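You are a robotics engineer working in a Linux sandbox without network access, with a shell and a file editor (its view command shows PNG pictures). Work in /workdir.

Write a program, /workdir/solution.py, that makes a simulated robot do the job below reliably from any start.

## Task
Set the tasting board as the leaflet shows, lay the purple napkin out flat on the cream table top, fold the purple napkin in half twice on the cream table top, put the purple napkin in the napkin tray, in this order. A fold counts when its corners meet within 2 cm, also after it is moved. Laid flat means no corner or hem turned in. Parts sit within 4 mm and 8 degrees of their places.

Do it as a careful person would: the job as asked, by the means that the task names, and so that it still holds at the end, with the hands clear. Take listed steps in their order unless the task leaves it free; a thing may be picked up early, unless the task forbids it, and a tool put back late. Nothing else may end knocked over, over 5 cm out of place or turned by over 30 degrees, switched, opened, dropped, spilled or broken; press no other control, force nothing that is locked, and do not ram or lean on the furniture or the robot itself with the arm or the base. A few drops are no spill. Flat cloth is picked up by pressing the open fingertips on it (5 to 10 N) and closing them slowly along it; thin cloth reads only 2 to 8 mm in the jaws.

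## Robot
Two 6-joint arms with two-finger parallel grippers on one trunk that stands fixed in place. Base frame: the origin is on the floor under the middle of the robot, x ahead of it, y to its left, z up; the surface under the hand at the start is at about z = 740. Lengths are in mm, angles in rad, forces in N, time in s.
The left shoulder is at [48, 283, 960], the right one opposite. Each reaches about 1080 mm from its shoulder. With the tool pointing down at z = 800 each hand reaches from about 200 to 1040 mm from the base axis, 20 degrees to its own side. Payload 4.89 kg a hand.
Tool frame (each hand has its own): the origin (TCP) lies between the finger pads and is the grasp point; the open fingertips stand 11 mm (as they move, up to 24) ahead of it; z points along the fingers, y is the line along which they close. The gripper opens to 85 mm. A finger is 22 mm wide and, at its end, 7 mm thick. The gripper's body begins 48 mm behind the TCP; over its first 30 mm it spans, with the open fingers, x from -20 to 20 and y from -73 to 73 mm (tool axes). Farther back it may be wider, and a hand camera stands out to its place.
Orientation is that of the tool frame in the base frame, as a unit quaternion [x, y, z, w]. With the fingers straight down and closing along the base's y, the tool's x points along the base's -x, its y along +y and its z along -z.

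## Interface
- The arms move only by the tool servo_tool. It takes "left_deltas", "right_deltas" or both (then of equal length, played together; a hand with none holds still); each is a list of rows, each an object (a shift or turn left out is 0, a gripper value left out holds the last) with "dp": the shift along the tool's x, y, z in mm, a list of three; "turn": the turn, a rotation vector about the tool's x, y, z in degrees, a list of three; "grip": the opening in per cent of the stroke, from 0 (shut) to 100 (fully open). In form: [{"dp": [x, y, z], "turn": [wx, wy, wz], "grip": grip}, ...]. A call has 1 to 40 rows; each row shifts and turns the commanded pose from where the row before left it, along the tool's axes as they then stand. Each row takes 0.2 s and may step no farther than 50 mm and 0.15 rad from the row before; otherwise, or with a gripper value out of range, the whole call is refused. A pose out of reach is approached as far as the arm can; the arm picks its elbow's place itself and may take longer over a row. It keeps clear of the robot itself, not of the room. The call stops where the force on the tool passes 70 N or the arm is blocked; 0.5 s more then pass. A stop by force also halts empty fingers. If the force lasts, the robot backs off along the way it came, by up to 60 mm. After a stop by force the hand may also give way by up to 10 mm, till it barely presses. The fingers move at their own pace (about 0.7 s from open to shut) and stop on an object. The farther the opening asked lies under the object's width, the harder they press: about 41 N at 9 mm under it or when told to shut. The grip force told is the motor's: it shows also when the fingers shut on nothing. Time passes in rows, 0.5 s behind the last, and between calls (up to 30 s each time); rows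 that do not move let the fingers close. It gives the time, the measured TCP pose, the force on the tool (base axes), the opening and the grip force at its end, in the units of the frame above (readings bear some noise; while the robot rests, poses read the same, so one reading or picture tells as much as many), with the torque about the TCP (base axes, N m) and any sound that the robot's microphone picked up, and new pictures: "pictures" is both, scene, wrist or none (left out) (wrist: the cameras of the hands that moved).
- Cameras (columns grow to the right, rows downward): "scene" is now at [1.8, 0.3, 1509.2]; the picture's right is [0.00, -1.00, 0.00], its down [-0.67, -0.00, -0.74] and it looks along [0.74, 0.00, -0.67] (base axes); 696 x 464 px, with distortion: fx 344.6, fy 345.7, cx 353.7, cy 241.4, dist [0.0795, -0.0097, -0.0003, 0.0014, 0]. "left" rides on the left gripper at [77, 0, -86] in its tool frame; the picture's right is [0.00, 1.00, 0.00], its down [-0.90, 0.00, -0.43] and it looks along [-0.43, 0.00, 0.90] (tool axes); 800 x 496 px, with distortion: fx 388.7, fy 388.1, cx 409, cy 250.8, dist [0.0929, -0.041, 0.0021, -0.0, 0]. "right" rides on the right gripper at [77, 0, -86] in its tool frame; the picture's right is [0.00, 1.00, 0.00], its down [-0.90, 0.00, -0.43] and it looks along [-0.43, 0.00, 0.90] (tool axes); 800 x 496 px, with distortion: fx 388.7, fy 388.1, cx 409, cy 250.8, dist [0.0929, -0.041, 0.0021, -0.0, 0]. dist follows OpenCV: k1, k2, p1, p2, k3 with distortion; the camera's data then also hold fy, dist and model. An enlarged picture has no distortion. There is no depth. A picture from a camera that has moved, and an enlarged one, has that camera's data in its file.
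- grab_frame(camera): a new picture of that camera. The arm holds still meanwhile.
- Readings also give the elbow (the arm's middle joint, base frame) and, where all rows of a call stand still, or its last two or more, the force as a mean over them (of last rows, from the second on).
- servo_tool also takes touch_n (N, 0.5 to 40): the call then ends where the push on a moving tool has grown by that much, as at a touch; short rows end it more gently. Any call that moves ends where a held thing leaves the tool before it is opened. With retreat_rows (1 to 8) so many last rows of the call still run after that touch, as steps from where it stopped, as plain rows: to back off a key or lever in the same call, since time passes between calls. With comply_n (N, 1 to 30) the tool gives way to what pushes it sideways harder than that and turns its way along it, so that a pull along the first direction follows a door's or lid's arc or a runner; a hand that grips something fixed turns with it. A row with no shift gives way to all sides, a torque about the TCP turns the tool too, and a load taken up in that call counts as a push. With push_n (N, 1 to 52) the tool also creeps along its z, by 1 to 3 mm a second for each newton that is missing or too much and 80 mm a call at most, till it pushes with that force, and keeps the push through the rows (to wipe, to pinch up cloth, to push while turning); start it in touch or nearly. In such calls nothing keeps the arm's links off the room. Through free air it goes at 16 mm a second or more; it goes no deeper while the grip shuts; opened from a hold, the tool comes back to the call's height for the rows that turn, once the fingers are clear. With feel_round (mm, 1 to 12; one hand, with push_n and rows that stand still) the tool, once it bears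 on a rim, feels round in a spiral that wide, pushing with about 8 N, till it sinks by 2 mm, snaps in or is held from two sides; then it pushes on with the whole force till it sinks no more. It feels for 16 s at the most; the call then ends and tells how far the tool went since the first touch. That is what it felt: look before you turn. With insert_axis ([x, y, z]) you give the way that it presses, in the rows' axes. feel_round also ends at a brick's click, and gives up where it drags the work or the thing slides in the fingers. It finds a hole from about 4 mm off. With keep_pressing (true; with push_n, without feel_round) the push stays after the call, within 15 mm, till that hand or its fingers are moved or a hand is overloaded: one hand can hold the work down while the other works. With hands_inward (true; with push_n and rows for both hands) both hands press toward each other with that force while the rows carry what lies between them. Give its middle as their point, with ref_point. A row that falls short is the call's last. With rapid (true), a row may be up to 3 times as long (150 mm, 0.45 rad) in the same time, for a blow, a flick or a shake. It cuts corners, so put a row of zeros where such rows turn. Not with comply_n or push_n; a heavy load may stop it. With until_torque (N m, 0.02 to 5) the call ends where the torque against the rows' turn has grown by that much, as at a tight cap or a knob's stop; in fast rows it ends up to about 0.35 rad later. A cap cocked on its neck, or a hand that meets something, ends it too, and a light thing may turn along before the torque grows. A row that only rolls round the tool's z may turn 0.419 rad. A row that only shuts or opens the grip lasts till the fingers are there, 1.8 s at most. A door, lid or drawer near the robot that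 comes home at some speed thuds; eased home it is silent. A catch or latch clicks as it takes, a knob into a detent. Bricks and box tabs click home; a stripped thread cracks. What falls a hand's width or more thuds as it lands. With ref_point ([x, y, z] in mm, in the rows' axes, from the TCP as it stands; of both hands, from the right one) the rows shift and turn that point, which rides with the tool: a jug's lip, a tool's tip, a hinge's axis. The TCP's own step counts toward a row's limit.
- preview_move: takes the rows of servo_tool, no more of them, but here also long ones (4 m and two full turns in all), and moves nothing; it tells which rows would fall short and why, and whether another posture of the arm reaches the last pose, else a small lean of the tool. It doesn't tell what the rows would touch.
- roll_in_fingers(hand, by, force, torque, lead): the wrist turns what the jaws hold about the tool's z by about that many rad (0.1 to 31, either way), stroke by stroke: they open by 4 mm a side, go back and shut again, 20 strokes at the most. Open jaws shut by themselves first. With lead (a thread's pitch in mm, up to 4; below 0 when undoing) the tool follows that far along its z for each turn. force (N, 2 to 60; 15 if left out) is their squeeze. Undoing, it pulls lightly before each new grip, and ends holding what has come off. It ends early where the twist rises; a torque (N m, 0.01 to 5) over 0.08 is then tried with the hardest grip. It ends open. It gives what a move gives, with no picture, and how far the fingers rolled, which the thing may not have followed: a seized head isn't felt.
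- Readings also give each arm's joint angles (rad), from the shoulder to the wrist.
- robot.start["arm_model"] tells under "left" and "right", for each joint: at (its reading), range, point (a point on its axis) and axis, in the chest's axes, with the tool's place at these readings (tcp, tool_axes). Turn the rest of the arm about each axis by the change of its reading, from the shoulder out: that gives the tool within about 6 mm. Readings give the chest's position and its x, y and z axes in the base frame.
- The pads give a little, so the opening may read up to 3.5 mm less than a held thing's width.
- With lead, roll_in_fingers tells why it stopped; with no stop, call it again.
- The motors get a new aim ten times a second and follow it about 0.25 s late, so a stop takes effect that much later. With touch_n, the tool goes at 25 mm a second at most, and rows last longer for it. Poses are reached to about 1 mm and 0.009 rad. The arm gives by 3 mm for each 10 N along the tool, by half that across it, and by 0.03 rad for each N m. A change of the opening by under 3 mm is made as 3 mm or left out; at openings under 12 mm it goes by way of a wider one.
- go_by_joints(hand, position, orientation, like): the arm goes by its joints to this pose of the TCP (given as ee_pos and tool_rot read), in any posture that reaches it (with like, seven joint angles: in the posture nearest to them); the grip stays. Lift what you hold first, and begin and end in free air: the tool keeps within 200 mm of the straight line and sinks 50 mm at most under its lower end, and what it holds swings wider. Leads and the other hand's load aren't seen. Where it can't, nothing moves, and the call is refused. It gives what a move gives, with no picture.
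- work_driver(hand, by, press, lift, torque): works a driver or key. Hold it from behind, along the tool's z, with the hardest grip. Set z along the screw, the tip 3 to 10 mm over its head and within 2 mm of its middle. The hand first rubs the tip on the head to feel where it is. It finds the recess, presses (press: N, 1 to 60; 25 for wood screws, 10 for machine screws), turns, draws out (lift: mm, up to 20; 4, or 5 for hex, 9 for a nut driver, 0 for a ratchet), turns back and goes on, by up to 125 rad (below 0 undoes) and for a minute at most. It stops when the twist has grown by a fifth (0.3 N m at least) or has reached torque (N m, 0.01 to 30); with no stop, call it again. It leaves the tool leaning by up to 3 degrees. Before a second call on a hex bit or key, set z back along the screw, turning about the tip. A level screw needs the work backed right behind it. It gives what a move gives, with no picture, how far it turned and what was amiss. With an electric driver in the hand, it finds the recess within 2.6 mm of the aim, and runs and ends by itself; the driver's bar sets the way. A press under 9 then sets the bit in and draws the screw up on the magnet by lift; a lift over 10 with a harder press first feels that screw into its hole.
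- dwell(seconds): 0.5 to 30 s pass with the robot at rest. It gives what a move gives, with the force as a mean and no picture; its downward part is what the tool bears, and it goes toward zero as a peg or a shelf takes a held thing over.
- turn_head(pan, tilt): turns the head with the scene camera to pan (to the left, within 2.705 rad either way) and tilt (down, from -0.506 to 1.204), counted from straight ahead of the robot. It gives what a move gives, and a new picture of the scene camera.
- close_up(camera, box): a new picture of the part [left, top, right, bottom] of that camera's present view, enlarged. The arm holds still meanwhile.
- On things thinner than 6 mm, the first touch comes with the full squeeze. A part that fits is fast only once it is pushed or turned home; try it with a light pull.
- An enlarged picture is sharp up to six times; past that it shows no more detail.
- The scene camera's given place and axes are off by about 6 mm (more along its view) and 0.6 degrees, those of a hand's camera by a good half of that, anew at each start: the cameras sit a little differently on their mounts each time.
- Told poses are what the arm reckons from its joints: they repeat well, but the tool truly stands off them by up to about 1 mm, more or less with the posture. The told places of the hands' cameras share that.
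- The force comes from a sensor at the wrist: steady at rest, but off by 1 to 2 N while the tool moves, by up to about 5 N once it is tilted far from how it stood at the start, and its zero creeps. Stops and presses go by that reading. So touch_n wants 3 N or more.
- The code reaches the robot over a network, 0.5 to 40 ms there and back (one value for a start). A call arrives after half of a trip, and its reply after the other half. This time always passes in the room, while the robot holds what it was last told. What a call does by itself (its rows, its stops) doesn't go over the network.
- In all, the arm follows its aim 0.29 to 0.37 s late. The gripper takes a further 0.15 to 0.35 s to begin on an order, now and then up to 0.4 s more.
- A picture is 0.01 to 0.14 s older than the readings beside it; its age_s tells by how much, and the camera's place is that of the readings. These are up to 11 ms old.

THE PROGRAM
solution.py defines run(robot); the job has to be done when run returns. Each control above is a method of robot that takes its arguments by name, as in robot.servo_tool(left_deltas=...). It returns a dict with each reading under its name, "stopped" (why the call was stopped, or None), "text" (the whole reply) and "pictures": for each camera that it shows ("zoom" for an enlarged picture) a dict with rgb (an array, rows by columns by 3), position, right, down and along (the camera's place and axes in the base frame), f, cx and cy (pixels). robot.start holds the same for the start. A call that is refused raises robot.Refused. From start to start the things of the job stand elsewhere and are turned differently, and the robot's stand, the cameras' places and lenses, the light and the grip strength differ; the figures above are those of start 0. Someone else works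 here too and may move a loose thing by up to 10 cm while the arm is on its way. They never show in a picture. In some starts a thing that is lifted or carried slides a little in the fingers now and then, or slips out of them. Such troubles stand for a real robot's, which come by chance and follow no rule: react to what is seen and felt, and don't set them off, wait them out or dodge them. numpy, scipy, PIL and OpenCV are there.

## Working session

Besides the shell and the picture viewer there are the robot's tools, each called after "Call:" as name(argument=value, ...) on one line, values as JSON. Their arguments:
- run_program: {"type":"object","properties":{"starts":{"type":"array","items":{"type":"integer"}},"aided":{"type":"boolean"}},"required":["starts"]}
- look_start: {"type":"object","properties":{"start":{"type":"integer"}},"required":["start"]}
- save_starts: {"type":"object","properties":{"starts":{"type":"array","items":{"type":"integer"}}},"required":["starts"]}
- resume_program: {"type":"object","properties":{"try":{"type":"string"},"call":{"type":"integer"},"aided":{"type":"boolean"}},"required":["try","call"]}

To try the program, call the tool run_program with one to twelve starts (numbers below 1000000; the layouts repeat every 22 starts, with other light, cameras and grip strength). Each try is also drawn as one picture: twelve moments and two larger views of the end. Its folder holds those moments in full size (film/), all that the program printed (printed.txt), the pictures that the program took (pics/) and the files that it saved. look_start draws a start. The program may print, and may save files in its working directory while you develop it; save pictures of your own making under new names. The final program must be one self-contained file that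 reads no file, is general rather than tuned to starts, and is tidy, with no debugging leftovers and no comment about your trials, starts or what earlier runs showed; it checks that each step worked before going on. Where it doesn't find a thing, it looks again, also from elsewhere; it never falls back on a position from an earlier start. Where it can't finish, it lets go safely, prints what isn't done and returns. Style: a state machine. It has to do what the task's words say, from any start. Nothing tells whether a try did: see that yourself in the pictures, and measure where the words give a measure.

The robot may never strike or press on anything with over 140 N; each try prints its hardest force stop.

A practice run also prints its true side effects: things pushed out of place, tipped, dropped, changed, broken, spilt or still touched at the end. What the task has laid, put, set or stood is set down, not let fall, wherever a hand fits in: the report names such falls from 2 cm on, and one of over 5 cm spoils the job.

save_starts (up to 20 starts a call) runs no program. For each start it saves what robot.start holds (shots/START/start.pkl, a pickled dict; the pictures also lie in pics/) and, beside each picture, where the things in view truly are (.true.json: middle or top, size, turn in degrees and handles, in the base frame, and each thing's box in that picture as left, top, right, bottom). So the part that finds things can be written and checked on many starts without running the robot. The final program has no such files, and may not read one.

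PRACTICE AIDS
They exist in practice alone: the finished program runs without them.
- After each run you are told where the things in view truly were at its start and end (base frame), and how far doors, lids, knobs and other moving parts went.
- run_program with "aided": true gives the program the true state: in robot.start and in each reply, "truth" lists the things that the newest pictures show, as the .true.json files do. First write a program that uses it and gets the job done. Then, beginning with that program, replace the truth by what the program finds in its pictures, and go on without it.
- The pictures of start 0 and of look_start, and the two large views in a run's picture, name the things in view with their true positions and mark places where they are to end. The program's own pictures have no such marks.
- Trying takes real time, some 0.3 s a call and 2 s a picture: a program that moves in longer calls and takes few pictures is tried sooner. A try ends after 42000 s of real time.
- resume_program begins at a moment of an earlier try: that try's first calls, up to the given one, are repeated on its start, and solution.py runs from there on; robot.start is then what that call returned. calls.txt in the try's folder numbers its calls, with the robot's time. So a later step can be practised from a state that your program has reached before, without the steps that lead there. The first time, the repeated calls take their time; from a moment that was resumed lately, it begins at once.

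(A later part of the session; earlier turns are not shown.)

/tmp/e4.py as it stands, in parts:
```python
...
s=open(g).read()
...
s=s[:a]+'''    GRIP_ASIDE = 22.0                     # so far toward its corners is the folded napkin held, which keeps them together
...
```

Call:
run_program(starts=[20,21,440,442,443,444,447,448,449,450,453,457])

```text
start 20: the program ran to its end; ended at 659 s after 329 calls; force stops 0; side effects: none; picture: runs/033_start20/film.png
truly, at the start (base frame, mm): tasting board middle [1000.0, -113.0, 751.0], turned -98.0 degrees; tasting cup middle [627.0, -256.0, 759.0], turned 28.0 degrees; name sign middle [817.0, -341.0, 778.0], turned -84.0 degrees; tasting cup middle [668.0, -361.0, 759.0], turned 169.0 degrees; name sign middle [823.0, -401.0, 778.0], turned -84.0 degrees; tasting cup middle [713.0, -182.0, 759.0], turned -153.0 degrees; name sign middle [805.0, -222.0, 778.0], turned -84.0 degrees; tasting cup middle [815.0, -137.0, 759.0], turned 13.0 degrees; name sign middle [811.0, -282.0, 778.0], turned -84.0 degrees; purple napkin middle [777.0, 8.0, 758.0], its own corners [[879.0, 36.0, 742.0], [839.0, -47.0, 741.0], [695.0, -86.0, 742.0], [753.0, 86.0, 741.0]], 31% lying open; cream table top top [860.0, 0.0, 740.0], turned -90.0 degrees; napkin tray top [789.0, 389.0, 745.0], turned -92.0 degrees; sign holder middle [814.0, -311.0, 748.0], turned -84.0 degrees
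truly, at the end (base frame, mm): tasting board middle [642.0, -500.0, 751.0], turned -90.0 degrees; tasting cup middle [628.0, -390.0, 771.0], turned 29.0 degrees; name sign middle [674.0, -389.0, 782.0], turned -90.0 degrees; tasting cup middle [630.0, -463.0, 771.0], turned 169.0 degrees; name sign middle [674.0, -462.0, 782.0], turned -90.0 degrees; tasting cup middle [629.0, -538.0, 771.0], turned -152.0 degrees; name sign middle [675.0, -537.0, 782.0], turned -90.0 degrees; tasting cup middle [630.0, -612.0, 771.0], turned 12.0 degrees; name sign middle [675.0, -611.0, 782.0], turned -90.0 degrees; purple napkin middle [789.0, 391.0, 748.0], its own corners [[720.0, 465.0, 747.0], [721.0, 455.0, 753.0], [726.0, 461.0, 754.0], [723.0, 463.0, 746.0]], 26% lying open; cream table top top [860.0, 0.0, 740.0], turned -90.0 degrees; napkin tray top [789.0, 389.0, 745.0], turned -92.0 degrees; napkin tray middle [789.0, 389.0, 750.0], turned -92.0 degrees; sign holder middle [814.0, -311.0, 748.0], turned -84.0 degrees
All done.

start 21: the program ran to its end; ended at 885 s after 427 calls; force stops 0; side effects: none; picture: runs/033_start21/film.png
truly, at the start (base frame, mm): tasting board middle [1013.0, 52.0, 751.0], turned 109.0 degrees; tasting cup middle [775.0, -213.0, 759.0], turned 103.0 degrees; name sign middle [879.0, -304.0, 778.0], turned -89.0 degrees; tasting cup middle [686.0, -381.0, 759.0], turned -129.0 degrees; name sign middle [880.0, -364.0, 778.0], turned -89.0 degrees; tasting cup middle [952.0, -243.0, 759.0], turned 72.0 degrees; name sign middle [877.0, -184.0, 778.0], turned -89.0 degrees; tasting cup middle [625.0, -57.0, 759.0], turned -82.0 degrees; name sign middle [878.0, -244.0, 778.0], turned -89.0 degrees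; purple napkin middle [777.0, 8.0, 758.0], its own corners [[879.0, 36.0, 742.0], [839.0, -47.0, 741.0], [695.0, -86.0, 742.0], [753.0, 86.0, 741.0]], 31% lying open; cream table top top [860.0, 0.0, 740.0], turned -90.0 degrees; napkin tray top [754.0, 341.0, 745.0], turned -108.0 degrees; napkin tray middle [754.0, 341.0, 750.0], turned -108.0 degrees; sign holder middle [878.0, -274.0, 748.0], turned -89.0 degrees
truly, at the end (base frame, mm): tasting board middle [644.0, -500.0, 751.0], turned 89.0 degrees; tasting cup middle [654.0, -612.0, 771.0], turned 103.0 degrees; name sign middle [610.0, -610.0, 782.0], turned 89.0 degrees; tasting cup middle [656.0, -538.0, 771.0], turned -129.0 degrees; name sign middle [611.0, -536.0, 782.0], turned 89.0 degrees; tasting cup middle [655.0, -464.0, 771.0], turned 72.0 degrees; name sign middle [611.0, -462.0, 782.0], turned 90.0 degrees; tasting cup middle [658.0, -388.0, 771.0], turned -82.0 degrees; name sign middle [611.0, -387.0, 782.0], turned 90.0 degrees; purple napkin middle [755.0, 347.0, 748.0], its own corners [[707.0, 437.0, 747.0], [708.0, 432.0, 752.0], [712.0, 434.0, 752.0], [708.0, 435.0, 746.0]], 27% lying open; cream table top top [860.0, 0.0, 740.0], turned -90.0 degrees; napkin tray top [754.0, 341.0, 745.0], turned -108.0 degrees; napkin tray middle [754.0, 341.0, 750.0], turned -108.0 degrees
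All done.

start 440: the program ran to its end; ended at 935 s after 435 calls; force stops 0; side effects: none; picture: runs/033_start440/film.png
truly, at the start (base frame, mm): tasting board middle [964.0, 82.0, 751.0], turned -86.0 degrees; tasting cup middle [692.0, -174.0, 759.0], turned 87.0 degrees; name sign middle [779.0, -337.0, 778.0], turned -91.0 degrees; tasting cup middle [911.0, -376.0, 759.0], turned 99.0 degrees; name sign middle [778.0, -397.0, 778.0], turned -91.0 degrees; tasting cup middle [782.0, -113.0, 759.0], turned -113.0 degrees; name sign middle [781.0, -217.0, 778.0], turned -91.0 degrees; tasting cup middle [672.0, -400.0, 759.0], turned -98.0 degrees; name sign middle [780.0, -277.0, 778.0], turned -91.0 degrees; purple napkin middle [735.0, 0.0, 759.0], its own corners [[830.0, 10.0, 741.0], [753.0, -41.0, 741.0], [618.0, -38.0, 741.0], [683.0, 93.0, 741.0]], 25% lying open; cream table top top [860.0, 0.0, 740.0], turned -90.0 degrees; napkin tray top [733.0, 373.0, 745.0], turned -105.0 degrees; sign holder middle [780.0, -307.0, 748.0], turned -91.0 degrees; napkin tray middle [733.0, 373.0, 750.0], turned -105.0 degrees
truly, at the end (base frame, mm): tasting board middle [643.0, -500.0, 751.0], turned -89.0 degrees; tasting cup middle [630.0, -388.0, 771.0], turned 87.0 degrees; name sign middle [675.0, -389.0, 782.0], turned -90.0 degrees; tasting cup middle [630.0, -462.0, 771.0], turned 99.0 degrees; name sign middle [676.0, -464.0, 782.0], turned -90.0 degrees; tasting cup middle [631.0, -536.0, 771.0], turned -43.0 degrees; name sign middle [676.0, -537.0, 782.0], turned -89.0 degrees; tasting cup middle [632.0, -612.0, 771.0], turned -98.0 degrees; name sign middle [677.0, -610.0, 782.0], turned -90.0 degrees; purple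 napkin middle [738.0, 380.0, 749.0], its own corners [[685.0, 464.0, 746.0], [686.0, 462.0, 747.0], [677.0, 457.0, 747.0], [683.0, 462.0, 750.0]], 26% lying open; cream table top top [860.0, 0.0, 740.0], turned -90.0 degrees; napkin tray top [733.0, 373.0, 745.0], turned -105.0 degrees; napkin tray middle [733.0, 373.0, 750.0], turned -105.0 degrees; sign holder middle [780.0, -307.0, 748.0], turned -91.0 degrees
All done.

start 442: the program ran to its end; ended at 777 s after 361 calls; force stops 0; side effects: none; picture: runs/033_start442/film.png
truly, at the start (base frame, mm): tasting board middle [1052.0, 94.0, 751.0], turned -93.0 degrees; tasting cup middle [873.0, -14.0, 759.0], turned -152.0 degrees; name sign middle [890.0, -222.0, 778.0], turned -89.0 degrees; tasting cup middle [673.0, -46.0, 759.0], turned 126.0 degrees; name sign middle [891.0, -282.0, 778.0], turned -89.0 degrees; tasting cup middle [786.0, -93.0, 759.0], turned -19.0 degrees; name sign middle [889.0, -102.0, 778.0], turned -89.0 degrees; tasting cup middle [773.0, -185.0, 759.0], turned 141.0 degrees; name sign middle [889.0, -162.0, 778.0], turned -89.0 degrees; purple napkin middle [727.0, 98.0, 757.0], its own corners [[817.0, 158.0, 753.0], [791.0, 76.0, 741.0], [691.0, -29.0, 747.0], [646.0, 185.0, 741.0]], 35% lying open; cream table top top [860.0, 100.0, 740.0], turned -90.0 degrees; napkin tray top [823.0, 453.0, 745.0], turned -124.0 degrees
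truly, at the end (base frame, mm): tasting board middle [642.0, -400.0, 751.0], turned -91.0 degrees; tasting cup middle [631.0, -289.0, 771.0], turned -152.0 degrees; name sign middle [676.0, -289.0, 782.0], turned -90.0 degrees; tasting cup middle [630.0, -363.0, 771.0], turned -145.0 degrees; name sign middle [676.0, -363.0, 782.0], turned -90.0 degrees; tasting cup middle [630.0, -437.0, 771.0], turned -19.0 degrees; name sign middle [675.0, -437.0, 782.0], turned -90.0 degrees; tasting cup middle [630.0, -511.0, 771.0], turned 141.0 degrees; name sign middle [675.0, -512.0, 782.0], turned -90.0 degrees; purple napkin middle [826.0, 457.0, 748.0], its own corners [[804.0, 555.0, 746.0], [806.0, 548.0, 754.0], [801.0, 553.0, 749.0], [804.0, 550.0, 747.0]], 27% lying open; cream table top top [860.0, 100.0, 740.0], turned -90.0 degrees; napkin tray top [823.0, 453.0, 745.0], turned -124.0 degrees; napkin tray middle [823.0, 453.0, 750.0], turned -124.0 degrees
All done.

start 443: the program ran to its end; ended at 746 s after 374 calls; force stops 0; side effects: none; picture: runs/033_start443/film.png
truly, at the start (base frame, mm): tasting board middle [1030.0, -213.0, 751.0], turned -118.0 degrees; tasting cup middle [659.0, -472.0, 759.0], turned -136.0 degrees; name sign middle [847.0, -300.0, 778.0], turned -86.0 degrees; tasting cup middle [637.0, -111.0, 759.0], turned 147.0 degrees; name sign middle [851.0, -360.0, 778.0], turned -86.0 degrees; tasting cup middle [713.0, -226.0, 759.0], turned -52.0 degrees; name sign middle [838.0, -180.0, 778.0], turned -86.0 degrees; tasting cup middle [752.0, -135.0, 759.0], turned 81.0 degrees; name sign middle [843.0, -240.0, 778.0], turned -86.0 degrees; purple napkin middle [746.0, 69.0, 755.0], its own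 corners [[863.0, 94.0, 741.0], [825.0, -7.0, 741.0], [693.0, -44.0, 742.0], [678.0, 194.0, 741.0]], 40% lying open; cream table top top [860.0, 0.0, 740.0], turned -90.0 degrees; napkin tray top [844.0, 321.0, 745.0], turned -116.0 degrees; sign holder middle [845.0, -270.0, 748.0], turned -86.0 degrees
truly, at the end (base frame, mm): tasting board middle [753.0, -473.0, 751.0], turned -80.0 degrees; tasting cup middle [721.0, -366.0, 771.0], turned -126.0 degrees; name sign middle [766.0, -358.0, 782.0], turned -80.0 degrees; tasting cup middle [734.0, -439.0, 771.0], turned 156.0 degrees; name sign middle [779.0, -431.0, 782.0], turned -80.0 degrees; tasting cup middle [747.0, -512.0, 771.0], turned -42.0 degrees; name sign middle [791.0, -503.0, 782.0], turned -80.0 degrees; tasting cup middle [760.0, -585.0, 771.0], turned 71.0 degrees; name sign middle [805.0, -576.0, 782.0], turned -80.0 degrees; purple napkin middle [845.0, 318.0, 748.0], its own corners [[750.0, 288.0, 750.0], [753.0, 291.0, 749.0], [753.0, 291.0, 746.0], [757.0, 287.0, 752.0]], 27% lying open; cream table top top [860.0, 0.0, 740.0], turned -90.0 degrees; napkin tray top [844.0, 321.0, 745.0], turned -116.0 degrees; napkin tray middle [844.0, 321.0, 750.0], turned -116.0 degrees; sign holder middle [844.0, -272.0, 748.0], turned -86.0 degrees
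All done.

start 444: the program ran to its end; ended at 784 s after 389 calls; force stops 0; side effects: none; picture: runs/033_start444/film.png
truly, at the start (base frame, mm): tasting board middle [1003.0, -290.0, 751.0], turned -88.0 degrees; tasting cup middle [716.0, -538.0, 759.0], turned 114.0 degrees; name sign middle [859.0, -330.0, 778.0], turned -103.0 degrees; tasting cup middle [652.0, -435.0, 759.0], turned -103.0 degrees; name sign middle [846.0, -388.0, 778.0], turned -103.0 degrees; tasting cup middle [658.0, -325.0, 759.0], turned 165.0 degrees; name sign middle [886.0, -213.0, 778.0], turned -103.0 degrees; tasting cup middle [774.0, -452.0, 759.0], turned -94.0 degrees; name sign middle [872.0, -271.0, 778.0], turned -103.0 degrees; purple napkin middle [786.0, -32.0, 755.0], its own corners [[884.0, -25.0, 741.0], [816.0, -87.0, 741.0], [703.0, -108.0, 742.0], [730.0, 69.0, 741.0]], 31% lying open; cream table top top [860.0, -100.0, 740.0], turned -90.0 degrees; napkin tray top [828.0, 239.0, 745.0], turned -73.0 degrees; sign holder middle [866.0, -301.0, 748.0], turned -103.0 degrees; napkin tray middle [828.0, 239.0, 750.0], turned -73.0 degrees
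truly, at the end (base frame, mm): tasting board middle [640.0, -601.0, 751.0], turned -90.0 degrees; tasting cup middle [628.0, -489.0, 771.0], turned 114.0 degrees; name sign middle [672.0, -491.0, 782.0], turned -90.0 degrees; tasting cup middle [628.0, -563.0, 771.0], turned -102.0 degrees; name sign middle [673.0, -564.0, 782.0], turned -90.0 degrees; tasting cup middle [628.0, -638.0, 771.0], turned 166.0 degrees; name sign middle [673.0, -638.0, 782.0], turned -90.0 degrees; tasting cup middle [630.0, -713.0, 771.0], turned -94.0 degrees; name sign middle [673.0, -711.0, 782.0], turned -90.0 degrees; purple napkin middle [825.0, 239.0, 748.0], its own corners [[780.0, 149.0, 752.0], [778.0, 157.0, 746.0], [776.0, 152.0, 747.0], [777.0, 154.0, 748.0]], 26% lying open; cream table top top [860.0, -100.0, 740.0], turned -90.0 degrees; napkin tray top [828.0, 239.0, 745.0], turned -73.0 degrees; sign holder middle [868.0, -301.0, 748.0], turned -103.0 degrees
All done.

start 447: the program ran to its end; ended at 788 s after 404 calls; force stops 0; side effects: none; picture: runs/033_start447/film.png
truly, at the start (base frame, mm): tasting board middle [1024.0, -8.0, 751.0], turned -54.0 degrees; tasting cup middle [769.0, -105.0, 759.0], turned -159.0 degrees; name sign middle [847.0, -355.0, 778.0], turned -71.0 degrees; tasting cup middle [667.0, -350.0, 759.0], turned -86.0 degrees; name sign middle [866.0, -411.0, 778.0], turned -71.0 degrees; tasting cup middle [655.0, -147.0, 759.0], turned -9.0 degrees; name sign middle [808.0, -241.0, 778.0], turned -71.0 degrees; tasting cup middle [957.0, -247.0, 759.0], turned -99.0 degrees; name sign middle [827.0, -298.0, 778.0], turned -71.0 degrees; purple napkin middle [723.0, 50.0, 756.0], its own corners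 [[827.0, 63.0, 741.0], [764.0, 2.0, 741.0], [590.0, -2.0, 743.0], [734.0, 124.0, 741.0]], 30% lying open; cream table top top [860.0, 0.0, 740.0], turned -90.0 degrees; napkin tray top [836.0, 340.0, 745.0], turned -52.0 degrees; sign holder middle [837.0, -326.0, 748.0], turned -71.0 degrees; napkin tray middle [836.0, 340.0, 750.0], turned -52.0 degrees
truly, at the end (base frame, mm): tasting board middle [644.0, -500.0, 751.0], turned -90.0 degrees; tasting cup middle [632.0, -390.0, 771.0], turned -159.0 degrees; name sign middle [677.0, -390.0, 782.0], turned -90.0 degrees; tasting cup middle [632.0, -464.0, 771.0], turned -85.0 degrees; name sign middle [677.0, -464.0, 782.0], turned -90.0 degrees; tasting cup middle [632.0, -538.0, 771.0], turned -9.0 degrees; name sign middle [677.0, -536.0, 782.0], turned -90.0 degrees; tasting cup middle [632.0, -612.0, 771.0], turned -100.0 degrees; name sign middle [676.0, -611.0, 782.0], turned -90.0 degrees; purple napkin middle [840.0, 335.0, 748.0], its own corners [[826.0, 236.0, 749.0], [826.0, 240.0, 746.0], [828.0, 238.0, 746.0], [821.0, 238.0, 747.0]], 27% lying open; cream table top top [860.0, 0.0, 740.0], turned -90.0 degrees; napkin tray top [836.0, 340.0, 745.0], turned -52.0 degrees; napkin tray middle [836.0, 340.0, 750.0], turned -52.0 degrees; sign holder middle [835.0, -327.0, 748.0], turned -71.0 degrees
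All done.

start 448: the program ran to its end; ended at 714 s after 362 calls; force stops 0; side effects: none; picture: runs/033_start448/film.png
truly, at the start (base frame, mm): tasting board middle [1014.0, 13.0, 751.0], turned -69.0 degrees; tasting cup middle [658.0, -371.0, 759.0], turned -75.0 degrees; name sign middle [939.0, -320.0, 778.0], turned -61.0 degrees; tasting cup middle [766.0, -132.0, 759.0], turned -9.0 degrees; name sign middle [967.0, -373.0, 778.0], turned -61.0 degrees; tasting cup middle [687.0, -181.0, 759.0], turned 56.0 degrees; name sign middle [881.0, -215.0, 778.0], turned -61.0 degrees; tasting cup middle [766.0, -216.0, 759.0], turned -157.0 degrees; name sign middle [910.0, -267.0, 778.0], turned -61.0 degrees; purple napkin middle [777.0, 58.0, 758.0], its own corners [[879.0, 85.0, 742.0], [839.0, 3.0, 741.0], [695.0, -36.0, 742.0], [753.0, 136.0, 741.0]], 31% lying open; cream table top top [860.0, 50.0, 740.0], turned -90.0 degrees; napkin tray top [881.0, 444.0, 745.0], turned -56.0 degrees; sign holder middle [924.0, -294.0, 748.0], turned -61.0 degrees
truly, at the end (base frame, mm): tasting board middle [741.0, -442.0, 751.0], turned -99.0 degrees; tasting cup middle [747.0, -331.0, 771.0], turned -85.0 degrees; name sign middle [791.0, -339.0, 782.0], turned -100.0 degrees; tasting cup middle [734.0, -404.0, 771.0], turned -19.0 degrees; name sign middle [779.0, -411.0, 782.0], turned -100.0 degrees; tasting cup middle [722.0, -476.0, 771.0], turned 46.0 degrees; name sign middle [767.0, -484.0, 782.0], turned -99.0 degrees; tasting cup middle [710.0, -551.0, 771.0], turned -167.0 degrees; name sign middle [755.0, -557.0, 782.0], turned -100.0 degrees; purple napkin middle [882.0, 451.0, 748.0], its own corners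 [[782.0, 465.0, 747.0], [785.0, 464.0, 751.0], [788.0, 472.0, 751.0], [786.0, 463.0, 746.0]], 27% lying open; cream table top top [860.0, 50.0, 740.0], turned -90.0 degrees; napkin tray top [881.0, 444.0, 745.0], turned -56.0 degrees; napkin tray middle [881.0, 444.0, 750.0], turned -56.0 degrees
All done.

start 449: the program ran to its end; ended at 701 s after 359 calls; force stops 0; side effects: none; picture: runs/033_start449/film.png
truly, at the start (base frame, mm): tasting board middle [1016.0, -36.0, 751.0], turned -67.0 degrees; tasting cup middle [671.0, -293.0, 759.0], turned 175.0 degrees; name sign middle [852.0, -325.0, 778.0], turned -91.0 degrees; tasting cup middle [819.0, -491.0, 759.0], turned 145.0 degrees; name sign middle [851.0, -385.0, 778.0], turned -91.0 degrees; tasting cup middle [746.0, -106.0, 759.0], turned 21.0 degrees; name sign middle [853.0, -205.0, 778.0], turned -91.0 degrees; tasting cup middle [636.0, -205.0, 759.0], turned 145.0 degrees; name sign middle [852.0, -265.0, 778.0], turned -91.0 degrees; purple napkin middle [739.0, 30.0, 757.0], its own corners [[842.0, 32.0, 741.0], [804.0, -56.0, 741.0], [675.0, -64.0, 741.0], [722.0, 136.0, 741.0]], 33% lying open; cream table top top [860.0, 0.0, 740.0], turned -90.0 degrees; napkin tray top [896.0, 285.0, 745.0], turned -118.0 degrees; napkin tray middle [896.0, 285.0, 750.0], turned -118.0 degrees; sign holder middle [852.0, -295.0, 748.0], turned -91.0 degrees
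truly, at the end (base frame, mm): tasting board middle [644.0, -500.0, 751.0], turned -90.0 degrees; tasting cup middle [630.0, -389.0, 771.0], turned 174.0 degrees; name sign middle [676.0, -389.0, 782.0], turned -90.0 degrees; tasting cup middle [630.0, -464.0, 771.0], turned 145.0 degrees; name sign middle [677.0, -463.0, 782.0], turned -90.0 degrees; tasting cup middle [631.0, -537.0, 771.0], turned -49.0 degrees; name sign middle [677.0, -536.0, 782.0], turned -90.0 degrees; tasting cup middle [633.0, -611.0, 771.0], turned 146.0 degrees; name sign middle [677.0, -611.0, 782.0], turned -90.0 degrees; purple napkin middle [892.0, 284.0, 747.0], its own corners [[795.0, 257.0, 748.0], [798.0, 262.0, 747.0], [796.0, 263.0, 746.0], [802.0, 255.0, 749.0]], 27% lying open; cream table top top [860.0, 0.0, 740.0], turned -90.0 degrees; napkin tray top [896.0, 285.0, 745.0], turned -118.0 degrees; sign holder middle [849.0, -295.0, 748.0], turned -92.0 degrees
All done.

start 450: the program ran to its end; ended at 822 s after 408 calls; force stops 0; side effects: none; picture: runs/033_start450/film.png
truly, at the start (base frame, mm): tasting board middle [1023.0, 138.0, 751.0], turned 54.0 degrees; tasting cup middle [692.0, -72.0, 759.0], turned 108.0 degrees; name sign middle [821.0, -128.0, 778.0], turned -101.0 degrees; tasting cup middle [827.0, -272.0, 759.0], turned -45.0 degrees; name sign middle [809.0, -187.0, 778.0], turned -101.0 degrees; tasting cup middle [742.0, -307.0, 759.0], turned 55.0 degrees; name sign middle [845.0, -10.0, 778.0], turned -101.0 degrees; tasting cup middle [630.0, -210.0, 759.0], turned -139.0 degrees; name sign middle [833.0, -69.0, 778.0], turned -101.0 degrees; purple napkin middle [740.0, 140.0, 757.0], its own corners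 [[829.0, 178.0, 742.0], [781.0, 100.0, 741.0], [634.0, 57.0, 748.0], [749.0, 230.0, 741.0]], 31% lying open; cream table top top [860.0, 100.0, 740.0], turned -90.0 degrees; napkin tray top [781.0, 441.0, 745.0], turned -99.0 degrees; napkin tray middle [781.0, 441.0, 750.0], turned -99.0 degrees; sign holder middle [827.0, -98.0, 748.0], turned -101.0 degrees
truly, at the end (base frame, mm): tasting board middle [640.0, -404.0, 751.0], turned 90.0 degrees; tasting cup middle [651.0, -517.0, 771.0], turned 108.0 degrees; name sign middle [606.0, -514.0, 782.0], turned 90.0 degrees; tasting cup middle [652.0, -442.0, 771.0], turned -45.0 degrees; name sign middle [607.0, -440.0, 782.0], turned 90.0 degrees; tasting cup middle [652.0, -368.0, 771.0], turned 55.0 degrees; name sign middle [607.0, -366.0, 782.0], turned 90.0 degrees; tasting cup middle [654.0, -293.0, 771.0], turned -144.0 degrees; name sign middle [607.0, -293.0, 782.0], turned 90.0 degrees; purple napkin middle [781.0, 451.0, 748.0], its own corners [[717.0, 530.0, 747.0], [720.0, 520.0, 750.0], [723.0, 529.0, 749.0], [719.0, 530.0, 746.0]], 26% lying open; cream table top top [860.0, 100.0, 740.0], turned -90.0 degrees; napkin tray top [781.0, 441.0, 745.0], turned -99.0 degrees; napkin tray middle [781.0, 441.0, 750.0], turned -99.0 degrees
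All done.

start 453: the program ran to its end; ended at 766 s after 383 calls; force stops 0; side effects: none; picture: runs/033_start453/film.png
truly, at the start (base frame, mm): tasting board middle [1016.0, -67.0, 751.0], turned -96.0 degrees; tasting cup middle [806.0, -201.0, 759.0], turned -154.0 degrees; name sign middle [805.0, -400.0, 778.0], turned -88.0 degrees; tasting cup middle [659.0, -249.0, 759.0], turned 161.0 degrees; name sign middle [807.0, -460.0, 778.0], turned -88.0 degrees; tasting cup middle [649.0, -419.0, 759.0], turned -93.0 degrees; name sign middle [801.0, -280.0, 778.0], turned -88.0 degrees; tasting cup middle [671.0, -502.0, 759.0], turned -20.0 degrees; name sign middle [803.0, -340.0, 778.0], turned -88.0 degrees; purple napkin middle [777.0, -42.0, 758.0], its own corners [[879.0, -15.0, 742.0], [839.0, -97.0, 741.0], [694.0, -136.0, 742.0], [753.0, 36.0, 741.0]], 31% lying open; cream table top top [860.0, -50.0, 740.0], turned -90.0 degrees; napkin tray top [839.0, 247.0, 745.0], turned -121.0 degrees; sign holder middle [804.0, -370.0, 748.0], turned -88.0 degrees; napkin tray middle [839.0, 247.0, 750.0], turned -121.0 degrees
truly, at the end (base frame, mm): tasting board middle [639.0, -548.0, 751.0], turned -90.0 degrees; tasting cup middle [626.0, -437.0, 771.0], turned -152.0 degrees; name sign middle [672.0, -437.0, 782.0], turned -90.0 degrees; tasting cup middle [627.0, -511.0, 771.0], turned 161.0 degrees; name sign middle [673.0, -511.0, 782.0], turned -90.0 degrees; tasting cup middle [627.0, -585.0, 771.0], turned -94.0 degrees; name sign middle [673.0, -584.0, 782.0], turned -90.0 degrees; tasting cup middle [627.0, -659.0, 771.0], turned -20.0 degrees; name sign middle [673.0, -659.0, 782.0], turned -90.0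 degrees; purple napkin middle [837.0, 244.0, 748.0], its own corners [[739.0, 221.0, 747.0], [741.0, 229.0, 746.0], [743.0, 221.0, 746.0], [744.0, 221.0, 750.0]], 27% lying open; cream table top top [860.0, -50.0, 740.0], turned -90.0 degrees; napkin tray top [839.0, 247.0, 745.0], turned -121.0 degrees; sign holder middle [804.0, -370.0, 748.0], turned -88.0 degrees
All done.

start 457: the program ran to its end; ended at 751 s after 362 calls; force stops 0; side effects: none; picture: runs/033_start457/film.png
truly, at the start (base frame, mm): tasting board middle [1011.0, -95.0, 751.0], turned 77.0 degrees; tasting cup middle [771.0, -143.0, 759.0], turned 41.0 degrees; name sign middle [864.0, -375.0, 778.0], turned -96.0 degrees; tasting cup middle [661.0, -147.0, 759.0], turned -89.0 degrees; name sign middle [858.0, -434.0, 778.0], turned -96.0 degrees; tasting cup middle [695.0, -418.0, 759.0], turned -67.0 degrees; name sign middle [876.0, -255.0, 778.0], turned -96.0 degrees; tasting cup middle [656.0, -278.0, 759.0], turned 145.0 degrees; name sign middle [870.0, -315.0, 778.0], turned -96.0 degrees; purple napkin middle [732.0, 56.0, 756.0], its own corners [[836.0, 76.0, 741.0], [828.0, -16.0, 741.0], [683.0, -28.0, 742.0], [718.0, 160.0, 741.0]], 35% lying open; cream table top top [860.0, 0.0, 740.0], turned -90.0 degrees; napkin tray top [768.0, 345.0, 745.0], turned -82.0 degrees; sign holder middle [867.0, -345.0, 748.0], turned -96.0 degrees; napkin tray middle [768.0, 345.0, 750.0], turned -82.0 degrees
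truly, at the end (base frame, mm): tasting board middle [640.0, -500.0, 751.0], turned 91.0 degrees; tasting cup middle [653.0, -612.0, 771.0], turned 41.0 degrees; name sign middle [608.0, -611.0, 782.0], turned 90.0 degrees; tasting cup middle [653.0, -538.0, 771.0], turned -89.0 degrees; name sign middle [607.0, -536.0, 782.0], turned 90.0 degrees; tasting cup middle [652.0, -463.0, 771.0], turned -73.0 degrees; name sign middle [607.0, -463.0, 782.0], turned 91.0 degrees; tasting cup middle [651.0, -389.0, 771.0], turned 145.0 degrees; name sign middle [606.0, -390.0, 782.0], turned 92.0 degrees; purple napkin middle [768.0, 342.0, 749.0], its own corners [[702.0, 267.0, 748.0], [707.0, 270.0, 747.0], [705.0, 264.0, 746.0], [707.0, 269.0, 753.0]], 26% lying open; cream table top top [860.0, 0.0, 740.0], turned -90.0 degrees; napkin tray top [768.0, 345.0, 745.0], turned -82.0 degrees; napkin tray middle [768.0, 345.0, 750.0], turned -82.0 degrees; sign holder middle [870.0, -345.0, 748.0], turned -97.0 degrees
All done.
```

```bash
cd /workdir; cp solution.py /tmp/sol_033.py; cp -r src src_033; ls runs/033_start20 runs/033_start20/film; ls runs/033_start20/pics | tr '\n' ' ' | cut -c1-1500; head -5 runs/033_start20/calls.txt; cat dev/runs.py
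```

```text
runs/033_start20:
calls.txt
film
film.png
pics
printed.txt
solution.py

runs/033_start20/film:
00_0s.png
01_33s.png
02_51s.png
03_88s.png
04_113s.png
05_161s.png
06_203s.png
07_282s.png
08_359s.png
09_496s.png
10_584s.png
11_659s.png
000_left.json 000_left.png 000_right.json 000_right.png 000_scene.json 000_scene.png 003_left.json 003_left.png 006_left.json 006_left.png 008_left.json 008_left.png 011_left.json 011_left.png 015_right.json 015_right.png 017_right.json 017_right.png 020_right.json 020_right.png 022_right.json 022_right.png 026_scene.json 026_scene.png 027_zoom.json 027_zoom.png 028_zoom.json 028_zoom.png 030_right.json 030_right.png 045_right.json 045_right.png 060_right.json 060_right.png 063_right.json 063_right.png 072_right.json 072_right.png 078_right.json 078_right.png 086_right.json 086_right.png 094_right.json 094_right.png 099_right.json 099_right.png 108_right.json 108_right.png 116_right.json 116_right.png 121_right.json 121_right.png 128_right.json 128_right.png 137_right.json 137_right.png 142_right.json 142_right.png 150_right.json 150_right.png 151_right.json 151_right.png 153_right.json 153_right.png 160_right.json 160_right.png 167_right.json 167_right.png 174_right.json 174_right.png 182_right.json 182_right.png 189_right.json 189_right.png 196_right.json 196_right.png 203_right.json 203_right.png 211_right.json 211_right.png 212_right.json 212_right.png 215_left.json 215_left.png 217_left.json 217_left.png 219_left.json 219_left.png 222_left.json 222_left.png 225_right.json 225_right.png 227_right.json 227_right.png 229_right.json 229_right.png 231_right.json 231_right.png 235_left.json 235_left.png 237_left.json 237_left.png 246_left.json 246_left.png 267_left.json 267_le
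1 1.9 s servo_tool
2 4.5 s servo_tool
3 5.3 s servo_tool
4 7.1 s servo_tool
5 8.0 s servo_tool
import sys,pickle,json,time,glob,os
def log(*a): pass
exec(''.join(open('/workdir/src/'+f).read() for f in('a_head.py','b_see.py','c_find.py','d_arm.py')))
np.set_printoptions(precision=1,suppress=True,linewidth=200)
def pic(path):
    d=json.load(open(path+'.json')); d['rgb']=cv2.imread(path+'.png')[:,:,::-1].copy(); return d
def load(run):
    run='/workdir/runs/'+run
    R=pickle.load(open(run+'/rec.pkl','rb')); files=sorted(glob.glob(run+'/pics/*.png'),key=lambda f:int(os.path.basename(f).split('_')[0]))
    groups={}
    for f in files: groups.setdefault(int(os.path.basename(f).split('_')[0]),[]).append(f[:-4])
    G=[groups[k] for k in sorted(groups)]
    assert len(G)==len(R),(len(G),len(R))
    out=[]
    for r,g in zip(R,G):
        for f in g: out.append(dict(r,cam=f.split('_')[-1],file=f))
    return out
def rot(r): return Rotation.from_quat(r[r['cam']+'_tool_rot'])
def draw(view,items,k=1):
    im=np.uint8(np.clip(view.rgb[...,::-1]*200,0,255)).copy(); im[view.hidden>0]//=2; im=cv2.resize(im,None,fx=k,fy=k,interpolation=cv2.INTER_CUBIC)
    for shapes,pose in items:
      if pose is None: continue
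      pose=np.r_[pose,0]
      for s in shapes:
        p,t=silhouette(view,placed(s,pose[:3]),3)
        for q in (view.pixels(p)+.5)*k-.5: cv2.circle(im,tuple(np.int32(np.round(q)).tolist()),0,(0,255,0),-1)
    return im
def errv(T,name,p,per=360):
    if p is None: return None
    c=[t for t in T if t['name']==name and 'centre' in t]
    if not c: return None
    t=min(c,key=lambda t:length(np.array(t['centre'][:2])-p[:2]))
    return np.r_[p[:2]-t['centre'][:2],[wrap(p[2]-t['yaw'],per)] if len(p)>2 else []]
RUNS=['018_start0']+sorted(os.path.basename(f) for f in glob.glob('/workdir/runs/019_*'))
```

```bash
cd /workdir; cat > /tmp/chk.py <<'E'
import numpy as np
from itertools import combinations
# board, then (cup, sign) x4, napkin corners, napkin middle, tray: copied from the run's report
D={20:((642,-500,-90),[(628,-390),(630,-463),(629,-538),(630,-612)],[(674,-389,-90),(674,-462,-90),(675,-537,-90),(675,-611,-90)],[[720,465,747],[721,455,753],[726,461,754],[723,463,746]],(789,391),(789,389)),
21:((644,-500,89),[(654,-612),(656,-538),(655,-464),(658,-388)],[(610,-610,89),(611,-536,89),(611,-462,90),(611,-387,90)],[[707,437,747],[708,432,752],[712,434,752],[708,435,746]],(755,347),(754,341)),
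440:((643,-500,-89),[(630,-388),(630,-462),(631,-536),(632,-612)],[(675,-389,-90),(676,-464,-90),(676,-537,-89),(677,-610,-90)],[[685,464,746],[686,462,747],[677,457,747],[683,462,750]],(738,380),(733,373)),
442:((642,-400,-91),[(631,-289),(630,-363),(630,-437),(630,-511)],[(676,-289,-90),(676,-363,-90),(675,-437,-90),(675,-512,-90)],[[804,555,746],[806,548,754],[801,553,749],[804,550,747]],(826,457),(823,453)),
443:((753,-473,-80),[(721,-366),(734,-439),(747,-512),(760,-585)],[(766,-358,-80),(779,-431,-80),(791,-503,-80),(805,-576,-80)],[[750,288,750],[753,291,749],[753,291,746],[757,287,752]],(845,318),(844,321)),
444:((640,-601,-90),[(628,-489),(628,-563),(628,-638),(630,-713)],[(672,-491,-90),(673,-564,-90),(673,-638,-90),(673,-711,-90)],[[780,149,752],[778,157,746],[776,152,747],[777,154,748]],(825,239),(828,239)),
447:((644,-500,-90),[(632,-390),(632,-464),(632,-538),(632,-612)],[(677,-390,-90),(677,-464,-90),(677,-536,-90),(676,-611,-90)],[[826,236,749],[826,240,746],[828,238,746],[821,238,747]],(840,335),(836,340)),
448:((741,-442,-99),[(747,-331),(734,-404),(722,-476),(710,-551)],[(791,-339,-100),(779,-411,-100),(767,-484,-99),(755,-557,-100)],[[782,465,747],[785,464,751],[788,472,751],[786,463,746]],(882,451),(881,444)),
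449:((644,-500,-90),[(630,-389),(630,-464),(631,-537),(633,-611)],[(676,-389,-90),(677,-463,-90),(677,-536,-90),(677,-611,-90)],[[795,257,748],[798,262,747],[796,263,746],[802,255,749]],(892,284),(896,285)),
450:((640,-404,90),[(651,-517),(652,-442),(652,-368),(654,-293)],[(606,-514,90),(607,-440,90),(607,-366,90),(607,-293,90)],[[717,530,747],[720,520,750],[723,529,749],[719,530,746]],(781,451),(781,441)),
453:((639,-548,-90),[(626,-437),(627,-511),(627,-585),(627,-659)],[(672,-437,-90),(673,-511,-90),(673,-584,-90),(673,-659,-90)],[[739,221,747],[741,229,746],[743,221,746],[744,221,750]],(837,244),(839,247)),
457:((640,-500,91),[(653,-612),(653,-538),(652,-463),(651,-389)],[(608,-611,90),(607,-536,90),(607,-463,91),(606,-390,92)],[[702,267,748],[707,270,747],[705,264,746],[707,269,753]],(768,342),(768,345))}
for k,(b,cups,signs,c,m,t) in D.items():
    a=np.radians(b[2]); R=np.array([[np.cos(a),np.sin(a)],[-np.sin(a),np.cos(a)]]); S=np.array([-112.5,-37.5,37.5,112.5])
    lc=(np.array(cups)-b[:2])@R.T-np.c_[S,[-12]*4]; ls=(np.array(signs)[:,:2]-b[:2])@R.T-np.c_[S,[33.4]*4]
    print(k,'cups %.1f signs %.1f turn %d'%(np.hypot(*lc.T).max(),np.hypot(*ls.T).max(),max(abs(s[2]-b[2]) for s in signs)),'corners %.1f'%max(np.linalg.norm(np.subtract(p,q)) for p,q in combinations(c,2)),'off tray middle %.0f'%np.linalg.norm(np.subtract(m,t)))
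E
python3 /tmp/chk.py
```

```text
20 cups 3.2 signs 2.1 turn 0 corners 11.7 off tray middle 2
21 cups 2.1 signs 2.3 turn 1 corners 7.7 off tray middle 6
440 cups 1.8 signs 2.3 turn 1 corners 10.7 off tray middle 9
442 cups 2.3 signs 1.9 turn 1 corners 10.8 off tray middle 5
443 cups 1.8 signs 2.0 turn 0 corners 8.2 off tray middle 3
444 cups 2.1 signs 2.9 turn 0 corners 10.2 off tray middle 3
447 cups 2.5 signs 2.5 turn 0 corners 7.1 off tray middle 6
448 cups 2.0 signs 2.9 turn 1 corners 10.5 off tray middle 7
449 cups 2.5 signs 2.1 turn 0 corners 10.4 off tray middle 4
450 cups 2.5 signs 2.6 turn 0 corners 10.9 off tray middle 10
453 cups 1.8 signs 1.6 turn 0 corners 9.4 off tray middle 4
457 cups 1.9 signs 2.3 turn 1 corners 8.8 off tray middle 3
```

```bash
cd /workdir; ls; ls runs | tail -20; cmp solution.py /tmp/sol_033.py && echo same; wc solution.py; ls runs/033_start20 runs/033_start20/film; ls runs/033_start20/pics | head -200 | tr '\n' ' '
```

```text
__pycache__
dev
pics
runs
shots
solution.py
src
src_024
src_026
src_027
src_028
src_029
src_030
src_032
src_033
start0
030_start342
030_start353
030_start357
030_start364
030_start368
030_start370
031_start331
032_start331
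033_start20
033_start21
033_start440
033_start442
033_start443
033_start444
033_start447
033_start448
033_start449
033_start450
033_start453
033_start457
same
  2188  12992 109560 solution.py
runs/033_start20:
calls.txt
film
film.png
pics
printed.txt
solution.py

runs/033_start20/film:
00_0s.png
01_33s.png
02_51s.png
03_88s.png
04_113s.png
05_161s.png
06_203s.png
07_282s.png
08_359s.png
09_496s.png
10_584s.png
11_659s.png
000_left.json 000_left.png 000_right.json 000_right.png 000_scene.json 000_scene.png 003_left.json 003_left.png 006_left.json 006_left.png 008_left.json 008_left.png 011_left.json 011_left.png 015_right.json 015_right.png 017_right.json 017_right.png 020_right.json 020_right.png 022_right.json 022_right.png 026_scene.json 026_scene.png 027_zoom.json 027_zoom.png 028_zoom.json 028_zoom.png 030_right.json 030_right.png 045_right.json 045_right.png 060_right.json 060_right.png 063_right.json 063_right.png 072_right.json 072_right.png 078_right.json 078_right.png 086_right.json 086_right.png 094_right.json 094_right.png 099_right.json 099_right.png 108_right.json 108_right.png 116_right.json 116_right.png 121_right.json 121_right.png 128_right.json 128_right.png 137_right.json 137_right.png 142_right.json 142_right.png 150_right.json 150_right.png 151_right.json 151_right.png 153_right.json 153_right.png 160_right.json 160_right.png 167_right.json 167_right.png 174_right.json 174_right.png 182_right.json 182_right.png 189_right.json 189_right.png 196_right.json 196_right.png 203_right.json 203_right.png 211_right.json 211_right.png 212_right.json 212_right.png 215_left.json 215_left.png 217_left.json 217_left.png 219_left.json 219_left.png 222_left.json 222_left.png 225_right.json 225_right.png 227_right.json 227_right.png 229_right.json 229_right.png 231_right.json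 231_right.png 235_left.json 235_left.png 237_left.json 237_left.png 246_left.json 246_left.png 267_left.json 267_left.png 279_left.json 279_left.png 289_left.json 289_left.png 299_left.json 299_left.png 300_right.json 300_right.png 302_left.json 302_left.png 303_right.json 303_right.png 309_left.json 309_left.png 319_left.json 319_left.png 327_left.json 327_left.png 337_left.json 337_left.png 338_right.json 338_right.png 343_left.json 343_left.png 352_left.json 352_left.png 361_left.json 361_left.png 371_left.json 371_left.png 377_left.json 377_left.png 378_left.json 378_left.png 
```

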